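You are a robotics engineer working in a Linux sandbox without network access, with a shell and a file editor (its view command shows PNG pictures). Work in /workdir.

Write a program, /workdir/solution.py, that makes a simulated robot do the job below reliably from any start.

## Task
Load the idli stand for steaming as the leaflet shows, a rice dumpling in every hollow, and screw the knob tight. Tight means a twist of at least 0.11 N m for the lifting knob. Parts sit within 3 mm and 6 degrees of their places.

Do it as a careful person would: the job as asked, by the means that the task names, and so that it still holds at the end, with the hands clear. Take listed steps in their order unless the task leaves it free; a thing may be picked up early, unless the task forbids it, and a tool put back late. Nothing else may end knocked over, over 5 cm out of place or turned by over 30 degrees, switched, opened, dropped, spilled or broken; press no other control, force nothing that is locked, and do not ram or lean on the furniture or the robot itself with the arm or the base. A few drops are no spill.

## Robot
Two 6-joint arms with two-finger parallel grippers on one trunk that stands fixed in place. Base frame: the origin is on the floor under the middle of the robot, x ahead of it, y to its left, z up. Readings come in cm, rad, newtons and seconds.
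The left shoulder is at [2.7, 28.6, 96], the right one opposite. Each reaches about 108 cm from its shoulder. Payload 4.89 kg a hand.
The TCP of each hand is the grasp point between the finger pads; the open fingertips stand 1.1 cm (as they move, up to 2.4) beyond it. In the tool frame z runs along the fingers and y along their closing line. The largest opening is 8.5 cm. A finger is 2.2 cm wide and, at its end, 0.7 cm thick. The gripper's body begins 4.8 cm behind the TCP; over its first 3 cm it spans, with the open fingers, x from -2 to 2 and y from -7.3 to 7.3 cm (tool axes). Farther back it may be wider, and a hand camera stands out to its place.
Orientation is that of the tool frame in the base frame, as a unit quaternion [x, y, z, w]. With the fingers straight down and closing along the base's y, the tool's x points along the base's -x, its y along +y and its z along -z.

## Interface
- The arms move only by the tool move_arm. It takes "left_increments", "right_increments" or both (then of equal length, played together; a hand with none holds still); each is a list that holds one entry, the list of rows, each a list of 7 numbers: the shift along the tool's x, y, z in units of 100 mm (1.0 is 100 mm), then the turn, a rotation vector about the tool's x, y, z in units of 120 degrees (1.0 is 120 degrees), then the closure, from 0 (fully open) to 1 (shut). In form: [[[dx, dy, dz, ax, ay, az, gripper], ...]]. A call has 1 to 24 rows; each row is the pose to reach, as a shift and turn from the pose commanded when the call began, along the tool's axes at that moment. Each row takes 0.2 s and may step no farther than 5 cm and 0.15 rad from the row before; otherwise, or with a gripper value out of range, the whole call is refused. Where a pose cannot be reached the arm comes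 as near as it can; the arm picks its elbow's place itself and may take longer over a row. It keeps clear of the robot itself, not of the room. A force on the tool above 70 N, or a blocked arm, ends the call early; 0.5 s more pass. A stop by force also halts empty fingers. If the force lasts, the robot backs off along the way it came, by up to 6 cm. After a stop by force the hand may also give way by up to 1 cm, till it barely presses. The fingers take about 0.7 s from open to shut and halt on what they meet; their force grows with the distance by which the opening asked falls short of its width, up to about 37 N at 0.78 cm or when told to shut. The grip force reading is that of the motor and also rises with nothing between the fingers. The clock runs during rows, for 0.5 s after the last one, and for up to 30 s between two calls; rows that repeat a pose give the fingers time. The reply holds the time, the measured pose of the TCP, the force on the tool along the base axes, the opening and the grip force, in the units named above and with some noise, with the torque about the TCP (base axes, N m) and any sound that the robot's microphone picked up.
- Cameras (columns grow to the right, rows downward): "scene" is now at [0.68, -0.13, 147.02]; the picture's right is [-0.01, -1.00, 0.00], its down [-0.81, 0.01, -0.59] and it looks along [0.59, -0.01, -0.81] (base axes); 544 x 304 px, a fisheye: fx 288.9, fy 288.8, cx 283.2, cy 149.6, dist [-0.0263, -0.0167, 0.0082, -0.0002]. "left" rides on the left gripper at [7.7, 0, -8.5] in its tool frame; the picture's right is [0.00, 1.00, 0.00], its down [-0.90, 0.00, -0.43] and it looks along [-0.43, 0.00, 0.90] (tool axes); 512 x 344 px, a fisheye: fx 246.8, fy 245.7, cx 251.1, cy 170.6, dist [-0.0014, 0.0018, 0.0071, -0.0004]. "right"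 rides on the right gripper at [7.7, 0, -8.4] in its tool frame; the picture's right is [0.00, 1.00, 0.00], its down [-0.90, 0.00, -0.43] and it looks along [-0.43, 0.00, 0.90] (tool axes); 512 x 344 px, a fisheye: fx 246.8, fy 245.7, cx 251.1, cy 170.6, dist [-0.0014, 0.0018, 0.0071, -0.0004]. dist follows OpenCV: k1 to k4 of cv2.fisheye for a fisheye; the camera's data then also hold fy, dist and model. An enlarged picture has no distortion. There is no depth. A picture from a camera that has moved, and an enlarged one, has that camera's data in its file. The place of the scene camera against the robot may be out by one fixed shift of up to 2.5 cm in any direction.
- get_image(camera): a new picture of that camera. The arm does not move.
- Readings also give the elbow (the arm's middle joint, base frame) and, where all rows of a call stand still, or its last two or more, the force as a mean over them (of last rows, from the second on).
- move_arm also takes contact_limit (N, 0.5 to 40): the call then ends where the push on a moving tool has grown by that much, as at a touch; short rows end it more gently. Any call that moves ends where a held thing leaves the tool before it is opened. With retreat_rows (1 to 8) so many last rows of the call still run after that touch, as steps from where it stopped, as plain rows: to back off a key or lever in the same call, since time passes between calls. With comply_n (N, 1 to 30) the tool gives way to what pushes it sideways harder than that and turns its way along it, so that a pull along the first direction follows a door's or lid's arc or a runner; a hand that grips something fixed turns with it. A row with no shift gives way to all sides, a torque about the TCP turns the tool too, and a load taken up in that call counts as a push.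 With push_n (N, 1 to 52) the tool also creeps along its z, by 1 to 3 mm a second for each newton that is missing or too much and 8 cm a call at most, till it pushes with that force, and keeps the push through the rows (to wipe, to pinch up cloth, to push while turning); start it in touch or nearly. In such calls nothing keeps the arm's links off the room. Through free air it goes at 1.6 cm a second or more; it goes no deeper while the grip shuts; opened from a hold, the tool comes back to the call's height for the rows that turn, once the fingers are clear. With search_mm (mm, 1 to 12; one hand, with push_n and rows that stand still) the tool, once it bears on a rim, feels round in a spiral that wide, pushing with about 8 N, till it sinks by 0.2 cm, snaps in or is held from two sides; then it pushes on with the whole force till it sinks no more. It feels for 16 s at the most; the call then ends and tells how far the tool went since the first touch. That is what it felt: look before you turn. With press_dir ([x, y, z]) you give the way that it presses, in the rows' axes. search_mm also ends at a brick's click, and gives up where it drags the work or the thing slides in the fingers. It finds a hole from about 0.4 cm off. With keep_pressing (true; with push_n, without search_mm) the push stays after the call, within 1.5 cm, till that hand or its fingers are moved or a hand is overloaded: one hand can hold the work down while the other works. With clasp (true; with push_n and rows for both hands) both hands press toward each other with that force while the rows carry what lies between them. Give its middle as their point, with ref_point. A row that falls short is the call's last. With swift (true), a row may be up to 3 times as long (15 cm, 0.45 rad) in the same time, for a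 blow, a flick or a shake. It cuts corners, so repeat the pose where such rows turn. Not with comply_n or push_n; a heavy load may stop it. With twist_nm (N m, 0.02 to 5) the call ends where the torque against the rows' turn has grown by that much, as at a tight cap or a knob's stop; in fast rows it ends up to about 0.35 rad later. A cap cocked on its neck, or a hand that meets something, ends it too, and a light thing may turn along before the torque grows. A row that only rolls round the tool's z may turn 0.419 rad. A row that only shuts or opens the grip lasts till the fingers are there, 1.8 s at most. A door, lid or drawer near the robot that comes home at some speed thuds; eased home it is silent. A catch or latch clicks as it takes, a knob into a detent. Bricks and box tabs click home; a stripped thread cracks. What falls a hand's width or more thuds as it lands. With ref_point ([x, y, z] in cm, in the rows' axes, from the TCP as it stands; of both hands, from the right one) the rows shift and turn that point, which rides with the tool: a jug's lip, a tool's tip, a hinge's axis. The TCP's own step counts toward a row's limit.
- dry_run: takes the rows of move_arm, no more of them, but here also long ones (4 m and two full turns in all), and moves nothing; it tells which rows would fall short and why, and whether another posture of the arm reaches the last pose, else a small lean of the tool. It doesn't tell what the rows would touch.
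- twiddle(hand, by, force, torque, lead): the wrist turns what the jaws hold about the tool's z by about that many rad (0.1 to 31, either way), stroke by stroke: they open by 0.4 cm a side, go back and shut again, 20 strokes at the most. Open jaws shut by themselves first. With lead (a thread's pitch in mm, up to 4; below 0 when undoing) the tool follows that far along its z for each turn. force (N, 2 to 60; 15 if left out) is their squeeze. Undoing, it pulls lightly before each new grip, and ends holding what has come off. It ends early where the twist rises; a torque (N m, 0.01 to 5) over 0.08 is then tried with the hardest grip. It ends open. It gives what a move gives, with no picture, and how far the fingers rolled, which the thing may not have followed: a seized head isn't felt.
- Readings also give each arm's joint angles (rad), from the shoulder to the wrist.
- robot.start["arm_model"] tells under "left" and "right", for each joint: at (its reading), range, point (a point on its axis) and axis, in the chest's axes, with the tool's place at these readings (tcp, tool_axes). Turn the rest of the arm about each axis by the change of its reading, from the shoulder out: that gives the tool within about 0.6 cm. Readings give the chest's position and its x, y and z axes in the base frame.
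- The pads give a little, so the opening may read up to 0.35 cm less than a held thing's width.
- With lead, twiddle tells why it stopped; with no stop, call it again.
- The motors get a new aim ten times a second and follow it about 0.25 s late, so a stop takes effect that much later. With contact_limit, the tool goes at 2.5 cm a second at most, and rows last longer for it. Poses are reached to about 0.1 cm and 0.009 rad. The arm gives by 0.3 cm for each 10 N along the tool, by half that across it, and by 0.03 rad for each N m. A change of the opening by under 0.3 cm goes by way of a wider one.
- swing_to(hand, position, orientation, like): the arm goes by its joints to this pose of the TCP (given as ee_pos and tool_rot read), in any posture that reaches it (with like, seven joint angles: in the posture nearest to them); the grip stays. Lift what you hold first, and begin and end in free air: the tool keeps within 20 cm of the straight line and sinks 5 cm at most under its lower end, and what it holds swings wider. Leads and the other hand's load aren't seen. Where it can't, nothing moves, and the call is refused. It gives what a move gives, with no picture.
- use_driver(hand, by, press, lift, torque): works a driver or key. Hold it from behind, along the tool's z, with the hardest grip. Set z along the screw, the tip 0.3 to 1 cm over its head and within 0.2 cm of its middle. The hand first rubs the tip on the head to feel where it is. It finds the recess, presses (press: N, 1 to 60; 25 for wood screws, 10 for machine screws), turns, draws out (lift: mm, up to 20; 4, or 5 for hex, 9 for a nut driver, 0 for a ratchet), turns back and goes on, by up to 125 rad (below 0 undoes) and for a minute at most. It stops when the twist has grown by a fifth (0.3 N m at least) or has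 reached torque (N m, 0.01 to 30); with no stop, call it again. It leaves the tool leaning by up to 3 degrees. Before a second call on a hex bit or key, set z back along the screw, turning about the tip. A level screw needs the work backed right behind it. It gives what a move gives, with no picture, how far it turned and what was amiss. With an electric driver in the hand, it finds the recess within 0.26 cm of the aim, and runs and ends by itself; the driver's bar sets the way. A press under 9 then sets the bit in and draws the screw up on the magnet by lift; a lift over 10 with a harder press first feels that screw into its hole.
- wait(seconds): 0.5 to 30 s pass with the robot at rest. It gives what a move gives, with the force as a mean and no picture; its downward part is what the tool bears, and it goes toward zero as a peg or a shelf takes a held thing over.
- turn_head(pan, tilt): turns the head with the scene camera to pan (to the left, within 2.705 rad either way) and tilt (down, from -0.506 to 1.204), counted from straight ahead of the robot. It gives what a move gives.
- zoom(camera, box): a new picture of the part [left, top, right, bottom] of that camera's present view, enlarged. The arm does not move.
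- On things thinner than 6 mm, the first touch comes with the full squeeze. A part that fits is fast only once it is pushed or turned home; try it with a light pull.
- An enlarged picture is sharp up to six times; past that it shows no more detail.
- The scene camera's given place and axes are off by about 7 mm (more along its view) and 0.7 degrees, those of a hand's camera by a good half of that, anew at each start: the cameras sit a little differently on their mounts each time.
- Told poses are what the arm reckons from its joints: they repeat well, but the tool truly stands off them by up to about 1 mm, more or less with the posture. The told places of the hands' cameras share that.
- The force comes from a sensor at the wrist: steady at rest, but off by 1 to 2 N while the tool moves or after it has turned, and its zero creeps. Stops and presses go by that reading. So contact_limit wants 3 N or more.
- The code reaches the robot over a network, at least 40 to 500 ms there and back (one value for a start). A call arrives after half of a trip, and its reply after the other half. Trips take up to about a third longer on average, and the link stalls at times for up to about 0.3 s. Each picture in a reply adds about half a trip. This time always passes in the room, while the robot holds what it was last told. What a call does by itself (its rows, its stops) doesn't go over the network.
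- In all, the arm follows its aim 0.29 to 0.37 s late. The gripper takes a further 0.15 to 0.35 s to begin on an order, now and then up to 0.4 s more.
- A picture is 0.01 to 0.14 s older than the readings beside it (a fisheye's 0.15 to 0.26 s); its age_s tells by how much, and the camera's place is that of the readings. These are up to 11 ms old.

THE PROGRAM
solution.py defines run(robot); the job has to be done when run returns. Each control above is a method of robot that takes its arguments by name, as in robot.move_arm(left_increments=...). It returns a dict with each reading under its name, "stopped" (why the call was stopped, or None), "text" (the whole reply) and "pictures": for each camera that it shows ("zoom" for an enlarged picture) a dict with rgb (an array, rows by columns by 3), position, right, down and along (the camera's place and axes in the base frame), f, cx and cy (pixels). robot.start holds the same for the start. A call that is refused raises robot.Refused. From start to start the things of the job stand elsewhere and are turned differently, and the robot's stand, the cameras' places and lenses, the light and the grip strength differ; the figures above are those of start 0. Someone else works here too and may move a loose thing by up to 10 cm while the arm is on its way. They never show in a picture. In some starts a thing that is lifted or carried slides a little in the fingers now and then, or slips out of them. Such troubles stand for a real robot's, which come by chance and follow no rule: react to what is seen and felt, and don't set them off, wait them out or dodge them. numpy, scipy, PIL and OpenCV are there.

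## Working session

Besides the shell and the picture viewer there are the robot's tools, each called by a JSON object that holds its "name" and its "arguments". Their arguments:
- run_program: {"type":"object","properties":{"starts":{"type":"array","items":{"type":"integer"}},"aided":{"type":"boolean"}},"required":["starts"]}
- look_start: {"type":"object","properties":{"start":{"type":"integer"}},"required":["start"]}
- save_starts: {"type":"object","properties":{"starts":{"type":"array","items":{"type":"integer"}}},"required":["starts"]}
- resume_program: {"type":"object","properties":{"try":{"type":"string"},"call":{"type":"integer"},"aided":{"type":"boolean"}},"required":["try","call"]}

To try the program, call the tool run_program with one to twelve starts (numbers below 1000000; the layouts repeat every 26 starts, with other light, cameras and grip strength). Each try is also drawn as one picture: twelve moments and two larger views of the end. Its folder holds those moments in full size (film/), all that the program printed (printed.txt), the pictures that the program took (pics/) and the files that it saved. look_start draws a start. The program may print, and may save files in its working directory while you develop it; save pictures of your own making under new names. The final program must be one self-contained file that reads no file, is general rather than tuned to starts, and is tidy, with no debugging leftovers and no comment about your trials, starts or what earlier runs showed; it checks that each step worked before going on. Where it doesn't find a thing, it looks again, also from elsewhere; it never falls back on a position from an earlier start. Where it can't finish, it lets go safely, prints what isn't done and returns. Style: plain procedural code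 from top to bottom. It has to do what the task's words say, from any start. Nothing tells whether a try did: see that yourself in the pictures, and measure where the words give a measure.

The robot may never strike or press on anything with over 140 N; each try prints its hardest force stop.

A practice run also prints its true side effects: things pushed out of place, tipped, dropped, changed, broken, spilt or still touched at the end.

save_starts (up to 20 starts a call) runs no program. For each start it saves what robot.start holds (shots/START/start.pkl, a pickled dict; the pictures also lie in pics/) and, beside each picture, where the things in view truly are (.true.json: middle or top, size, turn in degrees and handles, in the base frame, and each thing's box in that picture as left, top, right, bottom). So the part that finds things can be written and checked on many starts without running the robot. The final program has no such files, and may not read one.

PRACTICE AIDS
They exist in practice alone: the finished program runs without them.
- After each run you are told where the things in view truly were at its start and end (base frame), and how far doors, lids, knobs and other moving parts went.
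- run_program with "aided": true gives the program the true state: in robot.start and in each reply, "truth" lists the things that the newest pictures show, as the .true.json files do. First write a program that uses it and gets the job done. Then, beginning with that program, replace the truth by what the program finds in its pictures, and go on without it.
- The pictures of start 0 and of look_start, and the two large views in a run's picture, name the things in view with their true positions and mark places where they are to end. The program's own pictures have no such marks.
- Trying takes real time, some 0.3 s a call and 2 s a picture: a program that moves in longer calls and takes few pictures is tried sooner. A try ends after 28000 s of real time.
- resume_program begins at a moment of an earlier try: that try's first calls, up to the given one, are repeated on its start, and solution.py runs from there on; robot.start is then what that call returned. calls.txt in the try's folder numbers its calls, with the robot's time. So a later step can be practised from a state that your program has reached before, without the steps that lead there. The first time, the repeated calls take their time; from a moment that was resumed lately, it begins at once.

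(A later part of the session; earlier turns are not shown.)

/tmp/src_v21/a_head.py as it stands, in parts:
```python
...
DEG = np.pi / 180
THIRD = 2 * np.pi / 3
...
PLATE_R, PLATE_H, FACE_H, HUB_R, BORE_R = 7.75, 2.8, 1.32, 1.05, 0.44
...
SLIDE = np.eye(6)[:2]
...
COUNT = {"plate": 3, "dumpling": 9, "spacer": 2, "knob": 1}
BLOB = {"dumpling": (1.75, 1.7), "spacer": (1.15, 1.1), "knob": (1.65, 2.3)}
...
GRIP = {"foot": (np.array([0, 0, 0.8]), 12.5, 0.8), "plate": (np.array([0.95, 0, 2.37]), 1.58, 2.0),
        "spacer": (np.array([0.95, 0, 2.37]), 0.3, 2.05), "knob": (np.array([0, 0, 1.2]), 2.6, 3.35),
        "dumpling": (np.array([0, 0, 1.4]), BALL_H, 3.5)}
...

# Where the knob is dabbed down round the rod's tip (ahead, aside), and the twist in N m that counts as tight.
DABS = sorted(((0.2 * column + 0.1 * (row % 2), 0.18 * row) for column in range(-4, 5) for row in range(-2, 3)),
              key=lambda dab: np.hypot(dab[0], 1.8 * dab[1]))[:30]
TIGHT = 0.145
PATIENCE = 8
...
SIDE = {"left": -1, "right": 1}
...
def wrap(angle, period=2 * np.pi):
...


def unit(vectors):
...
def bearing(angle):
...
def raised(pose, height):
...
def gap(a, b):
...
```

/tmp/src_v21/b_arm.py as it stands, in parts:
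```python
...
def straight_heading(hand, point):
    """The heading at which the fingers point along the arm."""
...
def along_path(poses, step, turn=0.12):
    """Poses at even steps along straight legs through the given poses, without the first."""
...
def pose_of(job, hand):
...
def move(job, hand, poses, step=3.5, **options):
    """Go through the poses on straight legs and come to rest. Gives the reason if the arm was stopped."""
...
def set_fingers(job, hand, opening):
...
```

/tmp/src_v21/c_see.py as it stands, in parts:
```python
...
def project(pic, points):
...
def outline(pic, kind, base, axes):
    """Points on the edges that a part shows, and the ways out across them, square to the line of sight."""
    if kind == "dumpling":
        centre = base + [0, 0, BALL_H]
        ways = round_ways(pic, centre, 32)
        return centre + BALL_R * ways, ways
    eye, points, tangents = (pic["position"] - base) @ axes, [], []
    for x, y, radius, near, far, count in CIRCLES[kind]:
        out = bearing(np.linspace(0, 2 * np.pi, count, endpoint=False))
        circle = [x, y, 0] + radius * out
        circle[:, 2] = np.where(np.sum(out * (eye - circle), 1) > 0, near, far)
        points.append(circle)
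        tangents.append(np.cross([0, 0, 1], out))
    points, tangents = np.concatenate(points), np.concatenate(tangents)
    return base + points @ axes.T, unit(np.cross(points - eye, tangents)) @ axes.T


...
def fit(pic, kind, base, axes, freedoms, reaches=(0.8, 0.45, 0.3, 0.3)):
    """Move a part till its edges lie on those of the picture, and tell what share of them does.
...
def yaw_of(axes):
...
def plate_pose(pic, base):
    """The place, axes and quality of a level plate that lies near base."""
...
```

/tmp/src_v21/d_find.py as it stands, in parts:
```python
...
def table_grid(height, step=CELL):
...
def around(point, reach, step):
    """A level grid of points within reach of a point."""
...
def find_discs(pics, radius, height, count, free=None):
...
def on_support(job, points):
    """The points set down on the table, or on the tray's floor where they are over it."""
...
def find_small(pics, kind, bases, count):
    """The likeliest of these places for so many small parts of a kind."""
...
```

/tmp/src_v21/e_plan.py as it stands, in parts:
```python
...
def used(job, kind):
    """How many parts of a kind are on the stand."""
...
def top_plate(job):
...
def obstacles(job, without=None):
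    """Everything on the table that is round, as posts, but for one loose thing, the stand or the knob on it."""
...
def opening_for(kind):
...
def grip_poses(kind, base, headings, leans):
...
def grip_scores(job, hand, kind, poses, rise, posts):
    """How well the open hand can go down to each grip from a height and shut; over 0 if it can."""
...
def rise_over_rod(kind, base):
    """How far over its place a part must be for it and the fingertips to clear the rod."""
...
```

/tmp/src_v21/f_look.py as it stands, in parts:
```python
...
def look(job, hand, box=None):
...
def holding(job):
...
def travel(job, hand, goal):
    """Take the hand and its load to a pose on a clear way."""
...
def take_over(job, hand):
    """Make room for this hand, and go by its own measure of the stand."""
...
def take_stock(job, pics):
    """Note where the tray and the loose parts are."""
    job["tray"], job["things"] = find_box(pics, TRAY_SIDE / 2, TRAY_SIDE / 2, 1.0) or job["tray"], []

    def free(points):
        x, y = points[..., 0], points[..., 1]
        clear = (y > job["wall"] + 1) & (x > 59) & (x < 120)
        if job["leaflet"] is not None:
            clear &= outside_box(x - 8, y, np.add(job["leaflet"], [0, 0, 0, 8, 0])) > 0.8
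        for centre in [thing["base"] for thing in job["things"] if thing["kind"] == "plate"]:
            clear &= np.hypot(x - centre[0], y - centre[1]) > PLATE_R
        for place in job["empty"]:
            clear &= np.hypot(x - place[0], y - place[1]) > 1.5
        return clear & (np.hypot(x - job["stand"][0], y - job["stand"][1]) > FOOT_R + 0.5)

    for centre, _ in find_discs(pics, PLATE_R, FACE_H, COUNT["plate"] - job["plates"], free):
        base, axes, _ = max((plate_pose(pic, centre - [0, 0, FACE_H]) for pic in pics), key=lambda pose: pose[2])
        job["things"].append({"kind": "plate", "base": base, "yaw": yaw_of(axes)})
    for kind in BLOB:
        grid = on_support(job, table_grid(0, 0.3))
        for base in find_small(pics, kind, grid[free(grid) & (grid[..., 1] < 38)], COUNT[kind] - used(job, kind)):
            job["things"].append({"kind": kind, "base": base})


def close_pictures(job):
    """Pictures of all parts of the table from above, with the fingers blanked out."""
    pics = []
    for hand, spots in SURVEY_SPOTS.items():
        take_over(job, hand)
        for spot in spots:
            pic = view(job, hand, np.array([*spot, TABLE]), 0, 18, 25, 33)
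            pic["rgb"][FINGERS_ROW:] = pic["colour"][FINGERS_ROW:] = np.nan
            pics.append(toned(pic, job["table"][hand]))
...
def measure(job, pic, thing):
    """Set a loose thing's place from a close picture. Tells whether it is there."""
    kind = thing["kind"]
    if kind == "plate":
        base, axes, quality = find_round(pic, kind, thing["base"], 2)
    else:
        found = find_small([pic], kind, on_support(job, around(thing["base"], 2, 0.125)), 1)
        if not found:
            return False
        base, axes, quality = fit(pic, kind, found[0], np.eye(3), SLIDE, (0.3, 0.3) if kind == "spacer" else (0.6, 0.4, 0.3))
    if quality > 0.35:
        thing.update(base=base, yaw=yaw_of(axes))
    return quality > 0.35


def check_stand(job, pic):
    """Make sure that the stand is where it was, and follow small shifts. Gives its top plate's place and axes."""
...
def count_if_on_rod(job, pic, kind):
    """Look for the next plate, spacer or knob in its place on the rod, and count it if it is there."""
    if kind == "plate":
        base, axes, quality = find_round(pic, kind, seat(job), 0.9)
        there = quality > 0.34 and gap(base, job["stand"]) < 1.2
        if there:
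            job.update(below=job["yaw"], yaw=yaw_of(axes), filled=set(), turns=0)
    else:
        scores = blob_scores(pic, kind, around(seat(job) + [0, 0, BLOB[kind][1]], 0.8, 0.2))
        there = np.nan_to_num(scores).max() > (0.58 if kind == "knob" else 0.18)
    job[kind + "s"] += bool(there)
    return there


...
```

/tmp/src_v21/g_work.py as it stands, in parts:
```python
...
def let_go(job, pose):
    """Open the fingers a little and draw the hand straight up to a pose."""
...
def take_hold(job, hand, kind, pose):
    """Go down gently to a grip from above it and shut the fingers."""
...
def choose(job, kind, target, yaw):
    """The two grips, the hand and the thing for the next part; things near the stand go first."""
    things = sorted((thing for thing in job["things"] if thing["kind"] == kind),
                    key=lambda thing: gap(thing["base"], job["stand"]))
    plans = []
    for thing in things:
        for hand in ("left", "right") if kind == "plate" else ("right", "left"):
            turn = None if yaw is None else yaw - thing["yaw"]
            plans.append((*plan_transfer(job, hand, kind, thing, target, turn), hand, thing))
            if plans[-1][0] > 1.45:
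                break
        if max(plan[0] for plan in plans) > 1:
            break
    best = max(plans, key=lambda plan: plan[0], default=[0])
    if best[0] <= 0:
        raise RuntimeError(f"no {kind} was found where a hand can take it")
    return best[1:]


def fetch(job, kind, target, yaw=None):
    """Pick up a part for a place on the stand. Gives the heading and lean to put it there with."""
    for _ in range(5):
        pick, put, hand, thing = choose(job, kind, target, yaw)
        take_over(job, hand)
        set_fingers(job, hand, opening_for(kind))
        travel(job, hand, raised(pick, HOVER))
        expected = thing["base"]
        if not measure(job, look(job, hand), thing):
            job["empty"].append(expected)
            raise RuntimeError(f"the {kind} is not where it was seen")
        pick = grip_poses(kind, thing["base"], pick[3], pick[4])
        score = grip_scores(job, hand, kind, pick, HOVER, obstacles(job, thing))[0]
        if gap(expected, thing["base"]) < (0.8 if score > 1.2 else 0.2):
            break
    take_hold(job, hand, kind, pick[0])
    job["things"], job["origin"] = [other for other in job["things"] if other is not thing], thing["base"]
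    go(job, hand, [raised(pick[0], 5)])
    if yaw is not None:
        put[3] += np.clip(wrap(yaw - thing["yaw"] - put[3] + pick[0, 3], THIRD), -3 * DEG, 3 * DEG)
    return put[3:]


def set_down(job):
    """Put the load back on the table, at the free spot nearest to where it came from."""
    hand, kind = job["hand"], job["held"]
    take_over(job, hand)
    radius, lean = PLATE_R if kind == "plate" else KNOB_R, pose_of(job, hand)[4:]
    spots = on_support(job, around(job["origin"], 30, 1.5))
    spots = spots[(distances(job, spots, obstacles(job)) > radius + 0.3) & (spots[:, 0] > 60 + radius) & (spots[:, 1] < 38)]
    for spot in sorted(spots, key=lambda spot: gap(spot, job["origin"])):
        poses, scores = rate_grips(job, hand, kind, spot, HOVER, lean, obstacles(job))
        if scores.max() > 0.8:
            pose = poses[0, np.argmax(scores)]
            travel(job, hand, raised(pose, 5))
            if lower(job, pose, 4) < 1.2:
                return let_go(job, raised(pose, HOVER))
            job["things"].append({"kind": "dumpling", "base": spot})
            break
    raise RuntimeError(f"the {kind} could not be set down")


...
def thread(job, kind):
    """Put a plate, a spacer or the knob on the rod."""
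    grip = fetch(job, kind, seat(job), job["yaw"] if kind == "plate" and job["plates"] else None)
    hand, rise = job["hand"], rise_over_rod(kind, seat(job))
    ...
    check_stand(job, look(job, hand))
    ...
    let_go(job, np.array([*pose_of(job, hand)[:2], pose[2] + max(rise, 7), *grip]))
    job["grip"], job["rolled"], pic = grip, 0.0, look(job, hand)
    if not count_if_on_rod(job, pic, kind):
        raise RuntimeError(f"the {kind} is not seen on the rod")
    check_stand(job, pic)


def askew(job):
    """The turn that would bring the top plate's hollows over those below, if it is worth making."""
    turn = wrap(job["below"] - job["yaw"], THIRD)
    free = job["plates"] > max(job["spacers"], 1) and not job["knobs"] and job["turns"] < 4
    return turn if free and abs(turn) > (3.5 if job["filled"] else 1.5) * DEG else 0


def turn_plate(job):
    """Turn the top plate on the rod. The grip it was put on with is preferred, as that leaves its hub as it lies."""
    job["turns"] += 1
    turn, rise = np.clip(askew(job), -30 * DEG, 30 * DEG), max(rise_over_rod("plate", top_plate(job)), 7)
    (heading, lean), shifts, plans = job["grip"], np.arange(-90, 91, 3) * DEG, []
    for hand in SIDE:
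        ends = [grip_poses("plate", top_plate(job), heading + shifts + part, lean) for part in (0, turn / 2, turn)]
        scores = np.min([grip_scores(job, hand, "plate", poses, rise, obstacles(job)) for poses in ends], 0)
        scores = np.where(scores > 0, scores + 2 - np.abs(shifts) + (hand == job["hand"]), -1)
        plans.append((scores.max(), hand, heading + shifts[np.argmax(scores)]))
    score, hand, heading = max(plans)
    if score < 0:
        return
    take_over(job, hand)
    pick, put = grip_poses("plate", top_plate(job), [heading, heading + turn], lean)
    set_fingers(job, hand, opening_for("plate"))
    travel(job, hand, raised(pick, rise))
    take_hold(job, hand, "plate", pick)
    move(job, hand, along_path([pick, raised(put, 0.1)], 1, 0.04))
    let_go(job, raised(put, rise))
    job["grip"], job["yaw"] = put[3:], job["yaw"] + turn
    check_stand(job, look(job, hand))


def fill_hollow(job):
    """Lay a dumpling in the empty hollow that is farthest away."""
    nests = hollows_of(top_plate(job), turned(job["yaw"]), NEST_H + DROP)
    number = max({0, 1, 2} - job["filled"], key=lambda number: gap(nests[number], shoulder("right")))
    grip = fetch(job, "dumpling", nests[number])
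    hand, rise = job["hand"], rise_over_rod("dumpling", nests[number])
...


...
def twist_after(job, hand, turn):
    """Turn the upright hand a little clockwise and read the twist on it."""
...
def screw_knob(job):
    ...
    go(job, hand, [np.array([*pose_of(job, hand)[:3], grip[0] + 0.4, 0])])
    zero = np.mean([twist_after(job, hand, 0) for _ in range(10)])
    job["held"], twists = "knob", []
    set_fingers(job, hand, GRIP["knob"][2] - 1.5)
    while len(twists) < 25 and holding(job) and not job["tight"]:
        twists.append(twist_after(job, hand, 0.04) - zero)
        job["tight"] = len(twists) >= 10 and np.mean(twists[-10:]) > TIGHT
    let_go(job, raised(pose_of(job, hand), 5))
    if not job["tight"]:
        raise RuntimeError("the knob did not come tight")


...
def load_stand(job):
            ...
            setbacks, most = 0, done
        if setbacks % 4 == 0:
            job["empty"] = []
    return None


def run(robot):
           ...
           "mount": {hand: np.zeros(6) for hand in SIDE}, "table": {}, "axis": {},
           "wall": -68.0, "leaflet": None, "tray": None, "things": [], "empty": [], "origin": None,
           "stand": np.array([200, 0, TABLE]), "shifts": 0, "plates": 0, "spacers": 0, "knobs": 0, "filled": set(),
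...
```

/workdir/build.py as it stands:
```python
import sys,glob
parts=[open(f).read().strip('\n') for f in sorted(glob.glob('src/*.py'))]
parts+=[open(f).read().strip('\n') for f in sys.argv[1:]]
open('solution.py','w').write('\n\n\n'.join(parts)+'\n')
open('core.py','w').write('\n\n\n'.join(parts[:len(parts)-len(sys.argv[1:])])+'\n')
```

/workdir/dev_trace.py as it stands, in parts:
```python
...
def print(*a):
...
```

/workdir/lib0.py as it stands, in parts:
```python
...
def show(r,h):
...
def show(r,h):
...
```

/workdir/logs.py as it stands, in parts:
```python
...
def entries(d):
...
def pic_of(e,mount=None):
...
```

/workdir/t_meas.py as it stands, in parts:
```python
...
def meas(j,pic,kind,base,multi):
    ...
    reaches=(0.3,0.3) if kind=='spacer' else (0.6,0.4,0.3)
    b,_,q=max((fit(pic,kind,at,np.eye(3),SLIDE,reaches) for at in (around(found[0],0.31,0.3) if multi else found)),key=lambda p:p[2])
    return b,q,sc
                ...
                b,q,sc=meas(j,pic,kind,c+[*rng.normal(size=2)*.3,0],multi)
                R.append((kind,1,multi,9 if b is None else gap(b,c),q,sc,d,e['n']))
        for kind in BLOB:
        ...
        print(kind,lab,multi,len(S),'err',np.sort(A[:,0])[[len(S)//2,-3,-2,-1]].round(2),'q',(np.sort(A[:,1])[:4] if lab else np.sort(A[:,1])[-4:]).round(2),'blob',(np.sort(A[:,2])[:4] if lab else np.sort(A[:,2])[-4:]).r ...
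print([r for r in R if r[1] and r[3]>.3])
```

```bash
cd /workdir && cat > /tmp/t.py <<'E'
import sys;sys.path.insert(0,'/workdir')
from logs import *
ims=[]
for d,n,kind in(('runs/022_start15',131,'spacer'),('runs/022_start18',263,'knob')):
    e=[e for e in entries(d) if e['n']==n][0];j=e['job'];pic=pic_of(e);P=np.array(j['now'][e['cam']+'_ee_pos'])
    t=min([t for t in e['truth'] if kind in t['name']],key=lambda t:gap(t['centre'],P));c=np.array([*t['centre'][:2],74.]);print(t['centre'],t['tilt'])
    f=find_small([pic],kind,on_support(j,around(c,2,0.125)),1)[0];b,_,q=fit(pic,kind,f,np.eye(3),SLIDE,(0.3,0.3) if kind=='spacer' else (0.6,0.4,0.3));print(f,b,q,fit(pic,kind,c,np.eye(3),SLIDE,(0.3,0.3))[::2])
    u=project(pic,c+[0,0,1.5]).astype(int);S=6;o=u-32
    for layer in ('rgb',kind):
        im=pic[layer] if layer=='rgb' else np.dstack([pic[layer]*255]*3)
        im=cv2.resize(im[o[1]:o[1]+64,o[0]:o[0]+64,::-1].astype(np.uint8),None,fx=S,fy=S,interpolation=cv2.INTER_CUBIC)
        for at,col in((c,(0,255,0)),(b,(255,0,0))):
            for p in project(pic,outline(pic,kind,at,np.eye(3))[0]): cv2.circle(im,tuple(((p-o+.5)*S).astype(int).tolist()),1,col,-1)
        ims.append(im)
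cv2.imwrite('/tmp/show.png',np.hstack(ims))
E
python3 /tmp/t.py
```

```text
[75.4, -9.4, 74.9] 0
[76.9 -8.9 74. ] [76.86190631 -8.94966555 74.        ] 0.25556940642489473 (array([75.47934089, -9.33893459, 74.        ]), np.float64(0.7308189581171552))
[101.7, -51.4, 75.7] 0
[101.825 -51.525  74.   ] [101.81304622 -51.41961531  74.        ] 0.4647817035010645 (array([101.6761677 , -51.45278814,  74.        ]), np.float64(0.39715579275322627))
```

View /tmp/show.png

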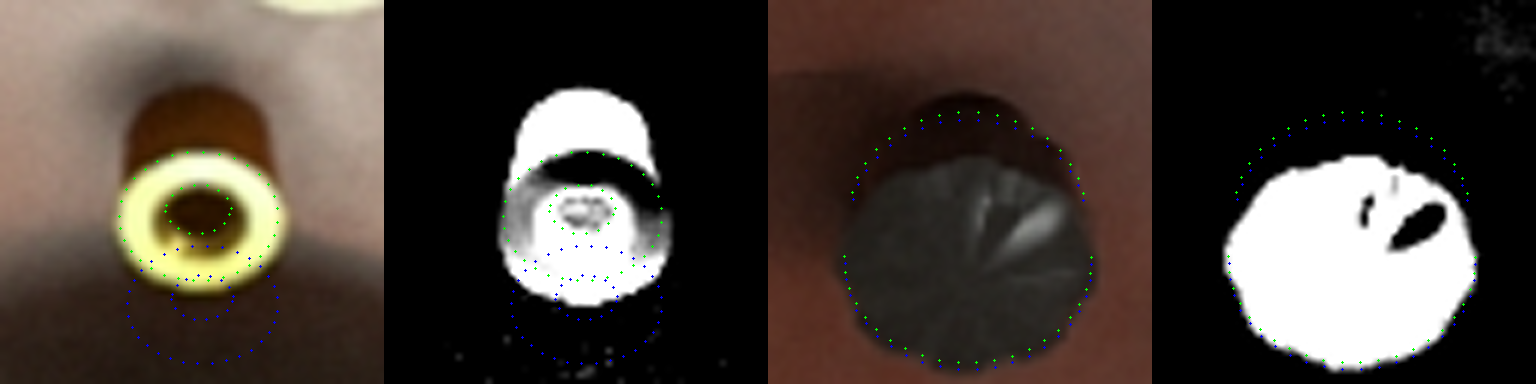

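```bash
cd /workdir && python3 - <<'E'
p='src/c_see.py';s=open(p).read()
s=s.replace('''        circle[:, 2] = np.where(np.sum(out * (eye - circle), 1) > 0, near, far)
        points.append(circle)
        tangents.append(np.cross([0, 0, 1], out))
''','''        circle[:, 2] = np.where(np.sum(out * (eye - circle), 1) > 0, near, far)
        crisp = (out @ unit(eye * [1, 1, 0]) < 0.3) | (kind != "knob")
        points.append(circle[crisp])
        tangents.append(np.cross([0, 0, 1], out[crisp]))
''')
open(p,'w').write(s)
p='t_meas.py';s=open(p).read()
s=s.replace("(around(found[0],0.31,0.3) if multi else found)","(around(found[0],1.6 if kind=='spacer' else .51,0.3 if kind=='spacer' else .5) if multi else found)")
s=s.replace("R.append((kind,1,multi,9 if b is None else gap(b,c),q,sc,d,e['n']))","R.append((kind,1,multi,9 if b is None else gap(b,c),q,sc,d,e['n']));AH.setdefault((kind,multi),[]).append((b-c)@bearing(pose_of(j,h)[3]))")
s=s.replace("R=[]","R=[];AH={}").replace("print([r for r in R if r[1] and r[3]>.3])","print({k:(np.mean(v).round(3),np.std(v).round(3)) for k,v in AH.items()})")
open(p,'w').write(s)
E
python3 build.py; time python3 t_meas.py runs/016_* runs/017_* runs/019_* runs/022_*
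```

```text
dumpling 1 0 247 err [0.13 0.28 0.28 0.3 ] q [0.54 0.65 0.66 0.67] blob [0.48 0.48 0.52 0.52]
dumpling 1 1 247 err [0.13 0.28 0.28 0.31] q [0.57 0.66 0.69 0.7 ] blob [0.47 0.48 0.51 0.52]
dumpling 0 1 167 err [0. 0. 0. 0.] q [0.31 0.34 0.35 0.36] blob [0.43 0.44 0.48 0.54]
spacer 1 0 60 err [0.13 0.26 0.26 1.53] q [0.32 0.49 0.65 0.7 ] blob [0.53 0.58 0.58 0.58]
spacer 1 1 60 err [0.12 0.24 0.25 0.26] q [0.72 0.74 0.76 0.76] blob [0.53 0.56 0.57 0.58]
spacer 0 1 149 err [0. 0. 0. 0.] q [0.   0.36 0.43 0.46] blob [0.   0.28 0.29 0.48]
knob 1 0 32 err [0.13 0.23 0.24 0.29] q [0.53 0.53 0.53 0.56] blob [0.72 0.72 0.72 0.73]
knob 1 1 32 err [0.13 0.23 0.24 0.28] q [0.54 0.54 0.56 0.57] blob [0.72 0.72 0.73 0.73]
knob 0 1 149 err [0. 0. 0. 0.] q [0.4  0.53 0.55 0.64] blob [0.34 0.47 0.56 0.71]
{('dumpling', 0): (np.float64(0.004), np.float64(0.104)), ('dumpling', 1): (np.float64(0.004), np.float64(0.103)), ('spacer', 0): (np.float64(0.031), np.float64(0.226)), ('spacer', 1): (np.float64(0.002), np.float64(0.112)), ('knob', 0): (np.float64(-0.005), np.float64(0.129)), ('knob', 1): (np.float64(-0.005), np.float64(0.129))}
real	0m32.896s
user	0m32.894s
sys	0m0.159s
```

```bash
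cd /workdir && grep -h -A1 "find_round plate.* 2 ->" runs/022_*/trace.txt | grep measure | awk '{print $4}' | sort | head -3; python3 - <<'E'
p='src/f_look.py';s=open(p).read()
s=s.replace('''        for place in job["empty"]:
            clear &= np.hypot(x - place[0], y - place[1]) > 1.5
''','')
s=s.replace('''    for centre, _ in find_discs(pics, PLATE_R, FACE_H, COUNT["plate"] - job["plates"], free):
        base, axes, _ = max((plate_pose(pic, centre - [0, 0, FACE_H]) for pic in pics), key=lambda pose: pose[2])
        job["things"].append({"kind": "plate", "base": base, "yaw": yaw_of(axes)})
    for kind in BLOB:
        grid = on_support(job, table_grid(0, 0.3))
        for base in find_small(pics, kind, grid[free(grid) & (grid[..., 1] < 38)], COUNT[kind] - used(job, kind)):
            job["things"].append({"kind": kind, "base": base})
''','''    grid = on_support(job, table_grid(0, 0.3))
    for kind in COUNT:
        loose, missed = COUNT[kind] - used(job, kind), job["missed"][kind]
        if kind == "plate":
            found = [max((plate_pose(pic, centre - [0, 0, FACE_H]) for pic in pics), key=lambda pose: pose[2])[:2]
                     for centre, _ in find_discs(pics, PLATE_R, FACE_H, loose + len(missed), free)]
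        else:
            bases = grid[free(grid) & (grid[..., 1] < 38)]
            found = [(base, np.eye(3)) for base in find_small(pics, kind, bases, loose and loose + len(missed))]
        for rank, (base, axes) in enumerate(found):
            doubt = sum(gap(base, place) < 1.5 for place in missed) + 0.5 * (rank >= loose)
            job["things"].append({"kind": kind, "base": base, "yaw": yaw_of(axes), "doubt": doubt})
''')
s=s.replace('"""Note where the tray and the loose parts are."""','"""Note where the tray and the loose parts are. Places where a part was sought in vain are doubted."""')
s=s.replace('''        base, axes, quality = fit(pic, kind, found[0], np.eye(3), SLIDE, (0.3, 0.3) if kind == "spacer" else (0.6, 0.4, 0.3))
    if quality > 0.35:
        thing.update(base=base, yaw=yaw_of(axes))
    return quality > 0.35
''','''        starts, reaches = (around(found[0], 1.6, 0.3), (0.3, 0.3)) if kind == "spacer" else (found, (0.6, 0.4, 0.3))
        base, axes, quality = max((fit(pic, kind, at, np.eye(3), SLIDE, reaches) for at in starts),
                                  key=lambda pose: pose[2])
    if quality > 0.42:
        thing.update(base=base, yaw=yaw_of(axes))
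    return quality > 0.42
''')
s=s.replace('''            job.update(below=job["yaw"], yaw=yaw_of(axes), filled=set(), turns=0)''','''            job["below"] += wrap(job["yaw"] - job["below"], THIRD) / max(job["plates"], 1)
            job.update(yaw=yaw_of(axes), filled=set(), turns=0)''')
open(p,'w').write(s)

p='src/g_work.py';s=open(p).read()
s=s.replace('''                    key=lambda thing: gap(thing["base"], job["stand"]))''','''                    key=lambda thing: (thing["doubt"], gap(thing["base"], job["stand"])))''')
s=s.replace('''    best = max(plans, key=lambda plan: plan[0], default=[0])''','''    best = max(plans, key=lambda plan: plan[0] / (1 + 8 * plan[-1]["doubt"]), default=[0])''')
s=s.replace('''        expected = thing["base"]
        if not measure(job, look(job, hand), thing):
            job["empty"].append(expected)
''','''        expected = thing["base"]
        if not measure(job, look(job, hand), thing):
            job["missed"][kind].append(expected)
''')
s=s.replace('''    take_hold(job, hand, kind, pick[0])
    job["things"], job["origin"]''','''    job["missed"][kind].append(thing["base"])
    take_hold(job, hand, kind, pick[0])
    job["missed"][kind].pop()
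    job["things"], job["origin"]''')
s=s.replace('''job["things"].append({"kind": "dumpling", "base": spot})''','''job["things"].append({"kind": "dumpling", "base": spot, "doubt": 1})''')
s=s.replace('''        if setbacks % 4 == 0:
            job["empty"] = []
''','')
s=s.replace('''"things": [], "empty": [], "origin": None,''','''"things": [], "origin": None,
           "missed": {kind: [] for kind in COUNT},''')
s=s.replace('''    job["grip"], job["rolled"], pic = grip, 0.0, look(job, hand)
    if not count_if_on_rod(job, pic, kind):
        raise RuntimeError(f"the {kind} is not seen on the rod")
    check_stand(job, pic)
''','''    job["rolled"], pic = 0.0, look(job, hand)
    if not count_if_on_rod(job, pic, kind):
        raise RuntimeError(f"the {kind} is not seen on the rod")
    job["grip"] = grip - [job["yaw"], 0]
    check_stand(job, pic)
''')
a=s.index('def askew');b=s.index('def fill_hollow')
s=s[:a]+'''def askew(job):
    """The turn that would bring the top plate's hollows over those below, if it is worth making now."""
    turn = wrap(job["below"] - job["yaw"], THIRD)
    free = job["plates"] > max(job["spacers"], 1) and not job["knobs"] and job["turns"] < 6
    return turn if free and abs(turn) > (1.5, 5, 2.5, 2)[len(job["filled"])] * DEG else 0


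def turn_plate(job):
    """Turn the top plate on the rod. Its hub has eight flats; gripping two of them squarely does not disturb it."""
    job["turns"] += 1
    turn, rise = np.clip(askew(job), -30 * DEG, 30 * DEG), max(rise_over_rod("plate", top_plate(job)), 7)
    square, lean, plans = job["grip"][0] + job["yaw"], job["grip"][1], []
    for hand in SIDE:
        straight = straight_heading(hand, job["stand"])
        headings = square + 3 * DEG * (np.round((straight - square) / (3 * DEG)) + np.arange(-32, 33))
        ends = [grip_poses("plate", top_plate(job), headings + part, lean) for part in (0, turn / 2, turn)]
        scores = np.min([grip_scores(job, hand, "plate", poses, rise, obstacles(job)) for poses in ends], 0)
        dislike = 2 * np.abs(wrap(headings - square, 45 * DEG)) + 0.1 * np.abs(headings - straight)
        scores = np.where(scores > 0, scores + 1 - dislike + 0.3 * (hand == job["hand"]), -1)
        plans.append((scores.max(), hand, headings[np.argmax(scores)]))
    score, hand, heading = max(plans)
    if score < 0:
        return
    take_over(job, hand)
    pick, put = grip_poses("plate", top_plate(job), [heading, heading + turn], lean)
    set_fingers(job, hand, opening_for("plate"))
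    travel(job, hand, raised(pick, rise))
    take_hold(job, hand, "plate", pick)
    move(job, hand, along_path([pick, raised(put, 0.1)], 1, 0.04))
    let_go(job, raised(put, rise))
    job["yaw"] += turn
    check_stand(job, look(job, hand))
    job["grip"] = put[3:] - [job["yaw"], 0]


'''+s[b:]
s=s.replace("for _ in range(10)])","for _ in range(4)])").replace('''len(twists) >= 10 and np.mean(twists[-10:]) > TIGHT''','''len(twists) >= 4 and np.mean(twists[-4:]) > TIGHT''')
s=s.replace("while len(twists) < 25 and","while len(twists) < 22 and")
open(p,'w').write(s)
E
grep -n "COUNT =" src/a_head.py; python3 build.py dev_trace.py
```

```text
q0.11
q0.14
q0.14
51:COUNT = {"plate": 3, "dumpling": 9, "spacer": 2, "knob": 1}
```

```bash
cd /workdir && grep -h "find_round plate.* 2 ->" runs/022_*/trace.txt | awk '{print $NF}' | sort | head -3; python3 - <<'E'
p='src/g_work.py';s=open(p).read()
a=s.index('    job["held"], twists = "knob", []');b=s.index('    let_go(job, raised(pose_of(job, hand), 5))\n    if not job["tight"]')
s=s[:a]+'''    job["held"], twists = "knob", [0.0] * 4
    set_fingers(job, hand, GRIP["knob"][2] - 1.5)
    while len(twists) < 26 and holding(job) and np.mean(twists[-4:]) < TWIST_AIM:
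        twists.append(twist_after(job, hand, 0.04) - zero)
    job["tight"] = np.convolve(twists, np.full(4, 0.25)).max() > TWIST_LEAST
'''+s[b:]
open(p,'w').write(s)
p='src/a_head.py';s=open(p).read()
s=s.replace("TIGHT = 0.145","TWIST_AIM, TWIST_LEAST = 0.16, 0.13").replace("and the twist in N m that counts as tight.","and its twist in N m, with margins over 0.11.")
open(p,'w').write(s)
E
python3 build.py dev_trace.py
```

```text
0.53
0.58
0.59
```

{"name": "run_program", "arguments": {"starts": [21,22,23,24,25,52,54,55], "aided": true}}

```text
start 21: the program ran to its end; ended at 732 s after 293 calls; force stops 0; side effects: none; picture: runs/023_start21/film.png
truly, at the start (base frame, cm): stand foot middle [85.1, -17.8, 81.5], turned -83.0 degrees; idli plate middle [72.6, 1.2, 75.4], turned -123.0 degrees; rice dumpling middle [72.4, -47.9, 76.1], turned -164.0 degrees; rice dumpling middle [70.3, -26.6, 75.7], turned 1.0 degrees; rice dumpling middle [87.2, -32.0, 75.7], turned 7.0 degrees; brass spacer middle [63.9, -20.4, 74.9], turned 75.0 degrees; idli plate middle [69.5, 28.2, 75.4], turned 42.0 degrees; rice dumpling middle [95.0, -31.0, 75.7], turned 134.0 degrees; rice dumpling middle [87.0, -59.5, 75.7], turned -128.0 degrees; rice dumpling middle [94.5, -57.5, 75.7], turned -97.0 degrees; brass spacer middle [91.1, -45.8, 74.9], turned -150.0 degrees; idli plate middle [101.5, 19.8, 75.4], turned -31.0 degrees; rice dumpling middle [95.1, -4.5, 75.7], turned -114.0 degrees; rice dumpling middle [73.3, -17.5, 75.7], turned -89.0 degrees; rice dumpling middle [73.3, -38.0, 76.1], turned -65.0 degrees; lifting knob middle [68.0, -59.2, 75.7], turned -161.0 degrees
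truly, at the end (base frame, cm): stand foot middle [85.2, -17.8, 81.5], turned -82.0 degrees; idli plate middle [85.1, -17.8, 77.0], turned -146.0 degrees; rice dumpling middle [89.7, -17.6, 87.0], turned -137.0 degrees; rice dumpling middle [82.8, -14.1, 82.3], turned 10.0 degrees; rice dumpling middle [82.7, -14.0, 77.6], turned 20.0 degrees; brass spacer middle [85.1, -17.8, 79.3], turned 75.0 degrees; idli plate middle [85.1, -17.8, 86.4], turned -26.0 degrees; rice dumpling middle [83.2, -21.9, 77.6], turned 144.0 degrees; rice dumpling middle [83.2, -21.8, 87.0], turned -104.0 degrees; rice dumpling middle [82.8, -14.3, 87.0], turned -65.0 degrees; idli plate middle [85.1, -17.8, 81.7], turned -27.0 degrees; rice dumpling middle [89.7, -17.6, 82.3], turned -118.0 degrees; rice dumpling middle [89.5, -17.5, 77.6], turned 5.0 degrees; rice dumpling middle [83.1, -21.8, 82.3], turned -53.0 degrees; lifting knob middle [85.2, -17.8, 89.5], turned -146.0 degrees

start 22: the program ran to its end; ended at 956 s after 445 calls; force stops 0; side effects: none; picture: runs/023_start22/film.png
truly, at the start (base frame, cm): stand foot middle [87.8, 6.0, 81.5], turned 178.0 degrees; idli plate middle [69.9, 7.4, 75.4], turned -90.0 degrees; rice dumpling middle [75.4, -54.7, 75.7], turned -12.0 degrees; rice dumpling middle [78.1, -15.0, 75.7], turned -129.0 degrees; rice dumpling middle [68.6, -51.9, 75.7], turned 166.0 degrees; brass spacer middle [99.2, -51.3, 74.9], turned 24.0 degrees; idli plate middle [71.8, 33.9, 75.4], turned -99.0 degrees; rice dumpling middle [93.8, -26.9, 75.7], turned 50.0 degrees; rice dumpling middle [86.7, -18.4, 75.7], turned 3.0 degrees; rice dumpling middle [94.3, -20.4, 75.7], turned -46.0 degrees; brass spacer middle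 [78.4, -23.0, 74.9], turned 120.0 degrees; idli plate middle [94.3, 31.9, 75.4], turned -166.0 degrees; rice dumpling middle [95.3, -43.8, 75.7], turned -81.0 degrees; rice dumpling middle [93.6, -51.9, 75.7], turned -40.0 degrees; rice dumpling middle [95.3, -35.0, 75.7], turned 31.0 degrees; lifting knob middle [104.5, -43.8, 75.7], turned -56.0 degrees
truly, at the end (base frame, cm): stand foot middle [85.6, 7.0, 81.5], turned 178.0 degrees; idli plate middle [85.6, 7.0, 77.0], turned -83.0 degrees; rice dumpling middle [75.4, -54.7, 75.7], turned -12.0 degrees; rice dumpling middle [87.3, 11.1, 77.6], turned -149.0 degrees; rice dumpling middle [68.6, -51.9, 75.7], turned 166.0 degrees; brass spacer middle [99.2, -51.3, 74.9], turned 24.0 degrees; idli plate middle [71.8, 33.9, 75.4], turned -99.0 degrees; rice dumpling middle [87.3, 11.2, 82.3], turned 98.0 degrees; rice dumpling middle [88.1, 3.5, 77.6], turned 58.0 degrees; rice dumpling middle [81.1, 6.5, 77.6], turned -25.0 degrees; idli plate middle [85.6, 7.0, 81.7], turned 156.0 degrees; rice dumpling middle [95.3, -43.8, 75.7], turned -81.0 degrees; rice dumpling middle [93.6, -51.9, 75.7], turned -40.0 degrees; rice dumpling middle [95.3, -35.0, 75.7], turned 31.0 degrees; lifting knob middle [104.5, -43.8, 75.7], turned -56.0 degrees
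Looking again, as the dumpling did not get down to its hollow.
Looking again, as the dumpling did not get down to its hollow.
Looking again, as the dumpling did not get down to its hollow.
Looking again, as the dumpling did not get down to its hollow.
Looking again, as the dumpling did not get down to its hollow.
Looking again, as the dumpling did not get down to its hollow.
Looking again, as the dumpling did not get down to its hollow.
Not done, as the dumpling did not get down to its hollow. The knob is not tight. Parts not on the stand: 1 plate, 6 dumpling, 1 spacer, 1 knob.

start 23: the program ran to its end; ended at 888 s after 344 calls; force stops 0; side effects: none; picture: runs/023_start23/film.png
truly, at the start (base frame, cm): stand foot middle [89.9, -14.0, 81.5], turned 136.0 degrees; idli plate middle [68.1, -2.7, 75.4], turned -67.0 degrees; rice dumpling middle [65.5, -17.6, 75.7], turned 135.0 degrees; rice dumpling middle [95.2, -40.8, 75.7], turned -118.0 degrees; rice dumpling middle [79.6, -58.4, 75.7], turned -120.0 degrees; brass spacer middle [93.9, -35.6, 74.9], turned 77.0 degrees; idli plate middle [73.4, 22.0, 75.4], turned -100.0 degrees; rice dumpling middle [77.4, -20.7, 75.7], turned 97.0 degrees; rice dumpling middle [70.7, -26.7, 75.7], turned 46.0 degrees; rice dumpling middle [94.3, -55.3, 75.7], turned 175.0 degrees; brass spacer middle [103.0, -46.5, 74.9], turned 45.0 degrees; idli plate middle [100.7, 20.6, 75.4], turned -3.0 degrees; rice dumpling middle [92.9, -30.8, 75.7], turned 179.0 degrees; rice dumpling middle [66.9, -36.4, 76.1], turned -28.0 degrees; rice dumpling middle [87.7, -37.7, 75.7], turned -63.0 degrees; lifting knob middle [73.5, -62.0, 75.7], turned -109.0 degrees
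truly, at the end (base frame, cm): stand foot middle [88.8, -14.3, 81.5], turned 134.0 degrees; idli plate middle [88.7, -14.3, 77.0], turned -70.0 degrees; rice dumpling middle [92.1, -17.4, 82.3], turned 99.0 degrees; rice dumpling middle [84.6, -15.9, 82.3], turned -100.0 degrees; rice dumpling middle [84.5, -15.9, 87.0], turned -92.0 degrees; idli plate middle [88.7, -14.3, 86.4], turned -71.0 degrees; rice dumpling middle [92.3, -17.3, 77.6], turned 165.0 degrees; rice dumpling middle [84.5, -16.0, 77.6], turned 49.0 degrees; rice dumpling middle [89.5, -10.1, 87.0], turned -135.0 degrees; idli plate middle [88.8, -14.3, 81.7], turned -71.0 degrees; rice dumpling middle [92.2, -17.4, 87.0], turned -31.0 degrees; lifting knob middle [88.8, -14.3, 89.5], turned -116.0 degrees
Looking again, as the plate slipped out of the fingers.

start 24: the program ran to its end; ended at 752 s after 302 calls; force stops 0; side effects: none; picture: runs/023_start24/film.png
truly, at the start (base frame, cm): stand foot middle [80.8, -7.4, 81.5], turned -86.0 degrees; idli plate middle [70.2, 10.1, 75.4], turned -97.0 degrees; rice dumpling middle [95.8, -10.9, 75.7], turned 176.0 degrees; rice dumpling middle [74.7, -19.6, 75.7], turned -72.0 degrees; rice dumpling middle [96.6, -38.7, 75.7], turned -104.0 degrees; brass spacer middle [90.6, -38.0, 74.9], turned -98.0 degrees; idli plate middle [69.7, 33.9, 75.4], turned -1.0 degrees; rice dumpling middle [84.5, -43.3, 75.7], turned 149.0 degrees; rice dumpling middle [64.1, -16.0, 75.7], turned 123.0 degrees; rice dumpling middle [76.1, -33.4, 76.1], turned -90.0 degrees; brass spacer middle [85.0, -52.2, 74.9], turned 117.0 degrees; idli plate middle [90.7, 23.6, 75.4], turned -93.0 degrees; rice dumpling middle [65.9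, -3.3, 75.7], turned -58.0 degrees; rice dumpling middle [86.7, -20.5, 75.7], turned -141.0 degrees; rice dumpling middle [99.9, -27.4, 75.7], turned -72.0 degrees; lifting knob middle [95.4, -4.5, 75.7], turned 141.0 degrees
truly, at the end (base frame, cm): stand foot middle [80.8, -7.6, 81.5], turned -85.0 degrees; idli plate middle [80.8, -7.6, 77.0], turned -96.0 degrees; rice dumpling middle [76.5, -7.2, 77.6], turned -177.0 degrees; rice dumpling middle [83.5, -4.2, 77.6], turned -131.0 degrees; rice dumpling middle [82.8, -11.6, 87.0], turned -118.0 degrees; idli plate middle [80.8, -7.6, 86.4], turned 25.0 degrees; rice dumpling middle [76.3, -7.3, 87.0], turned 167.0 degrees; rice dumpling middle [82.5, -11.4, 82.3], turned 158.0 degrees; rice dumpling middle [76.5, -7.1, 82.3], turned -68.0 degrees; idli plate middle [80.8, -7.6, 81.7], turned -95.0 degrees; rice dumpling middle [83.3, -4.0, 82.3], turned -40.0 degrees; rice dumpling middle [82.6, -11.6, 77.6], turned -94.0 degrees; rice dumpling middle [83.5, -3.8, 87.0], turned -54.0 degrees; lifting knob middle [80.8, -7.6, 89.5], turned 148.0 degrees

start 25: the program ran to its end; ended at 860 s after 358 calls; force stops 0; side effects: none; picture: runs/023_start25/film.png
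truly, at the start (base frame, cm): stand foot middle [80.5, -7.2, 81.5], turned -88.0 degrees; idli plate middle [70.5, 11.2, 75.4], turned -84.0 degrees; rice dumpling middle [91.7, -10.3, 75.7], turned -78.0 degrees; rice dumpling middle [87.2, -25.9, 75.7], turned 5.0 degrees; rice dumpling middle [82.1, -39.1, 76.1], turned 81.0 degrees; brass spacer middle [107.5, -26.4, 74.9], turned -45.0 degrees; idli plate middle [70.4, 30.3, 75.4], turned -84.0 degrees; rice dumpling middle [75.3, -53.2, 75.7], turned -169.0 degrees; rice dumpling middle [67.3, -17.2, 75.7], turned 146.0 degrees; rice dumpling middle [90.8, -36.9, 75.7], turned 176.0 degrees; brass spacer middle [68.3, -53.0, 74.9], turned 21.0 degrees; idli plate middle [90.9, 16.0, 75.4], turned 84.0 degrees; rice dumpling middle [82.6, -51.9, 75.7], turned 172.0 degrees; rice dumpling middle [89.8, -19.8, 75.7], turned 60.0 degrees; rice dumpling middle [78.4, -19.7, 75.7], turned 179.0 degrees; lifting knob middle [101.4, -29.6, 75.7], turned -86.0 degrees
truly, at the end (base frame, cm): stand foot middle [83.2, -1.7, 81.5], turned -101.0 degrees; idli plate middle [83.2, -1.7, 77.0], turned -90.0 degrees; rice dumpling middle [85.4, 2.1, 77.6], turned -107.0 degrees; rice dumpling middle [85.4, -5.4, 82.3], turned 53.0 degrees; rice dumpling middle [85.6, 2.2, 87.0], turned 102.0 degrees; idli plate middle [83.2, -1.7, 86.4], turned -90.0 degrees; rice dumpling middle [78.7, -1.7, 87.0], turned -129.0 degrees; rice dumpling middle [85.3, 2.2, 82.3], turned -174.0 degrees; rice dumpling middle [78.8, -1.7, 82.3], turned -163.0 degrees; idli plate middle [83.3, -1.7, 81.7], turned 30.0 degrees; rice dumpling middle [85.4, -5.5, 87.0], turned 173.0 degrees; rice dumpling middle [78.8, -1.5, 77.6], turned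 72.0 degrees; rice dumpling middle [85.3, -5.5, 77.6], turned -132.0 degrees; lifting knob middle [83.2, -1.7, 89.5], turned -93.0 degrees
Looking again, as the plate slipped out of the fingers.

start 52: the program ran to its end; ended at 750 s after 295 calls; force stops 0; side effects: none; picture: runs/023_start52/film.png
truly, at the start (base frame, cm): stand foot middle [78.2, -12.8, 81.5], turned 0.0 degrees; idli plate middle [76.3, 6.4, 75.4], turned -96.0 degrees; rice dumpling middle [68.5, -7.2, 75.7], turned -178.0 degrees; rice dumpling middle [87.9, -57.2, 75.7], turned -89.0 degrees; rice dumpling middle [91.3, -43.6, 75.7], turned -179.0 degrees; idli plate middle [76.8, 31.4, 75.4], turned 23.0 degrees; rice dumpling middle [96.3, -23.0, 75.7], turned 149.0 degrees; rice dumpling middle [82.4, -46.0, 76.1], turned 20.0 degrees; rice dumpling middle [66.4, -49.2, 75.7], turned 100.0 degrees; brass spacer middle [82.8, -26.2, 74.9], turned 144.0 degrees; idli plate middle [95.5, 1.0, 75.4], turned -87.0 degrees; rice dumpling middle [71.6, -41.6, 76.1], turned -178.0 degrees; rice dumpling middle [104.9, -47.5, 75.7], turned 132.0 degrees; rice dumpling middle [77.5, -57.3, 75.7], turned -102.0 degrees; lifting knob middle [101.5, -32.6, 75.7], turned -138.0 degrees; steel tray middle [79.5, -42.0, 74.7], turned -90.0 degrees
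truly, at the end (base frame, cm): stand foot middle [78.2, -12.8, 81.5], turned -1.0 degrees; idli plate middle [78.2, -12.9, 77.0], turned -108.0 degrees; rice dumpling middle [81.4, -9.8, 77.6], turned 97.0 degrees; rice dumpling middle [74.0, -11.3, 87.0], turned -60.0 degrees; rice dumpling middle [79.2, -17.0, 82.3], turned -143.0 degrees; brass spacer middle [78.3, -12.8, 79.3], turned -70.0 degrees; idli plate middle [78.3, -12.8, 86.4], turned 12.0 degrees; rice dumpling middle [79.1, -17.0, 77.6], turned -179.0 degrees; rice dumpling middle [74.0, -11.4, 82.3], turned 131.0 degrees; idli plate middle [78.2, -12.8, 81.7], turned -107.0 degrees; rice dumpling middle [74.0, -11.3, 77.6], turned -93.0 degrees; rice dumpling middle [81.7, -9.7, 87.0], turned 157.0 degrees; rice dumpling middle [79.1, -17.2, 87.0], turned -42.0 degrees; lifting knob middle [78.2, -12.8, 89.5], turned -165.0 degrees

start 54: the program ran to its end; ended at 715 s after 283 calls; force stops 0; side effects: none; picture: runs/023_start54/film.png
truly, at the start (base frame, cm): stand foot middle [77.1, -8.1, 81.5], turned -32.0 degrees; idli plate middle [70.1, 11.8, 75.4], turned -92.0 degrees; rice dumpling middle [86.3, 5.9, 75.7], turned 123.0 degrees; rice dumpling middle [88.6, -21.2, 75.7], turned 98.0 degrees; rice dumpling middle [61.9, -42.6, 75.7], turned 173.0 degrees; brass spacer middle [90.6, -11.7, 74.9], turned 59.0 degrees; idli plate middle [69.8, 37.5, 75.4], turned 31.0 degrees; rice dumpling middle [74.2, -20.6, 75.7], turned -41.0 degrees; rice dumpling middle [81.5, -51.4, 75.7], turned -5.0 degrees; rice dumpling middle [65.3, -53.8, 75.7], turned -75.0 degrees; brass spacer middle [63.7, -8.8, 74.9], turned 88.0 degrees; idli plate middle [104.6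, 23.1, 75.4], turned -145.0 degrees; rice dumpling middle [103.9, -39.6, 75.7], turned -119.0 degrees; rice dumpling middle [91.8, -52.0, 75.7], turned -40.0 degrees; rice dumpling middle [62.9, -26.0, 75.7], turned 125.0 degrees; lifting knob middle [93.2, -32.2, 75.7], turned -117.0 degrees
truly, at the end (base frame, cm): stand foot middle [77.0, -8.1, 81.5], turned -33.0 degrees; idli plate middle [77.0, -8.1, 77.0], turned -94.0 degrees; rice dumpling middle [78.9, -12.2, 77.6], turned 151.0 degrees; rice dumpling middle [72.5, -7.9, 77.6], turned 111.0 degrees; rice dumpling middle [78.8, -12.2, 82.3], turned -133.0 degrees; brass spacer middle [77.0, -8.1, 84.0], turned 46.0 degrees; idli plate middle [77.0, -8.1, 86.4], turned 24.0 degrees; rice dumpling middle [79.4, -4.6, 77.6], turned -105.0 degrees; rice dumpling middle [79.7, -4.5, 87.0], turned 53.0 degrees; rice dumpling middle [72.6, -7.8, 87.0], turned -33.0 degrees; brass spacer middle [77.1, -8.1, 79.3], turned 83.0 degrees; idli plate middle [77.0, -8.1, 81.7], turned 145.0 degrees; rice dumpling middle [72.7, -7.8, 82.3], turned -92.0 degrees; rice dumpling middle [78.8, -12.3, 87.0], turned -47.0 degrees; rice dumpling middle [79.5, -4.7, 82.3], turned 166.0 degrees; lifting knob middle [77.0, -8.1, 89.5], turned -128.0 degrees

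start 55: the program ran to its end; ended at 723 s after 384 calls; force stops 0; side effects: none; picture: runs/023_start55/film.png
truly, at the start (base frame, cm): stand foot middle [78.3, -16.4, 81.5], turned -88.0 degrees; idli plate middle [70.8, 1.6, 75.4], turned -86.0 degrees; rice dumpling middle [66.2, -21.3, 75.7], turned -92.0 degrees; rice dumpling middle [72.0, -62.2, 75.7], turned 75.0 degrees; rice dumpling middle [81.5, -43.5, 76.1], turned -103.0 degrees; brass spacer middle [78.3, -60.7, 74.9], turned 31.0 degrees; idli plate middle [79.6, 23.8, 75.4], turned 50.0 degrees; rice dumpling middle [96.5, -47.4, 75.7], turned 179.0 degrees; rice dumpling middle [64.8, -62.5, 75.7], turned -29.0 degrees; rice dumpling middle [99.8, -57.4, 75.7], turned 27.0 degrees; brass spacer middle [87.9, -56.7, 74.9], turned 17.0 degrees; idli plate middle [89.3, 2.6, 75.4], turned -88.0 degrees; rice dumpling middle [75.9, -33.0, 75.7], turned -128.0 degrees; rice dumpling middle [64.4, -27.5, 75.7], turned 105.0 degrees; lifting knob middle [89.4, -29.2, 75.7], turned -135.0 degrees; steel tray middle [74.5, -47.0, 74.7], turned -90.0 degrees
truly, at the end (base frame, cm): stand foot middle [78.4, -16.4, 81.5], turned -88.0 degrees; idli plate middle [78.4, -16.4, 77.0], turned -97.0 degrees; rice dumpling middle [81.1, -12.7, 77.6], turned -161.0 degrees; rice dumpling middle [72.0, -62.2, 75.7], turned 75.0 degrees; rice dumpling middle [80.0, -20.4, 82.3], turned -46.0 degrees; brass spacer middle [83.2, -15.3, 82.3], turned -166.0 degrees; idli plate middle [79.6, 23.8, 75.4], turned 50.0 degrees; rice dumpling middle [74.1, -15.7, 82.5], turned -159.0 degrees; rice dumpling middle [64.8, -62.5, 75.7], turned -29.0 degrees; rice dumpling middle [99.8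, -57.4, 75.7], turned 27.0 degrees; idli plate middle [78.4, -16.4, 81.7], turned -98.0 degrees; rice dumpling middle [73.9, -15.9, 77.6], turned -114.0 degrees; rice dumpling middle [81.1, -13.0, 82.2], turned 144.0 degrees; lifting knob middle [89.4, -29.2, 75.7], turned -135.0 degrees
Looking again, as the plate slipped out of the fingers.
Looking again, as the spacer slipped out of the fingers.
Looking again, as the spacer is not seen on the rod.
Looking again, as no spacer was found where a hand can take it.
Looking again, as no spacer was found where a hand can take it.
Looking again, as no spacer was found where a hand can take it.
Looking again, as no spacer was found where a hand can take it.
Looking again, as no spacer was found where a hand can take it.
Not done, as no spacer was found where a hand can take it. The knob is not tight. Parts not on the stand: 1 plate, 3 dumpling, 1 spacer, 1 knob.
```

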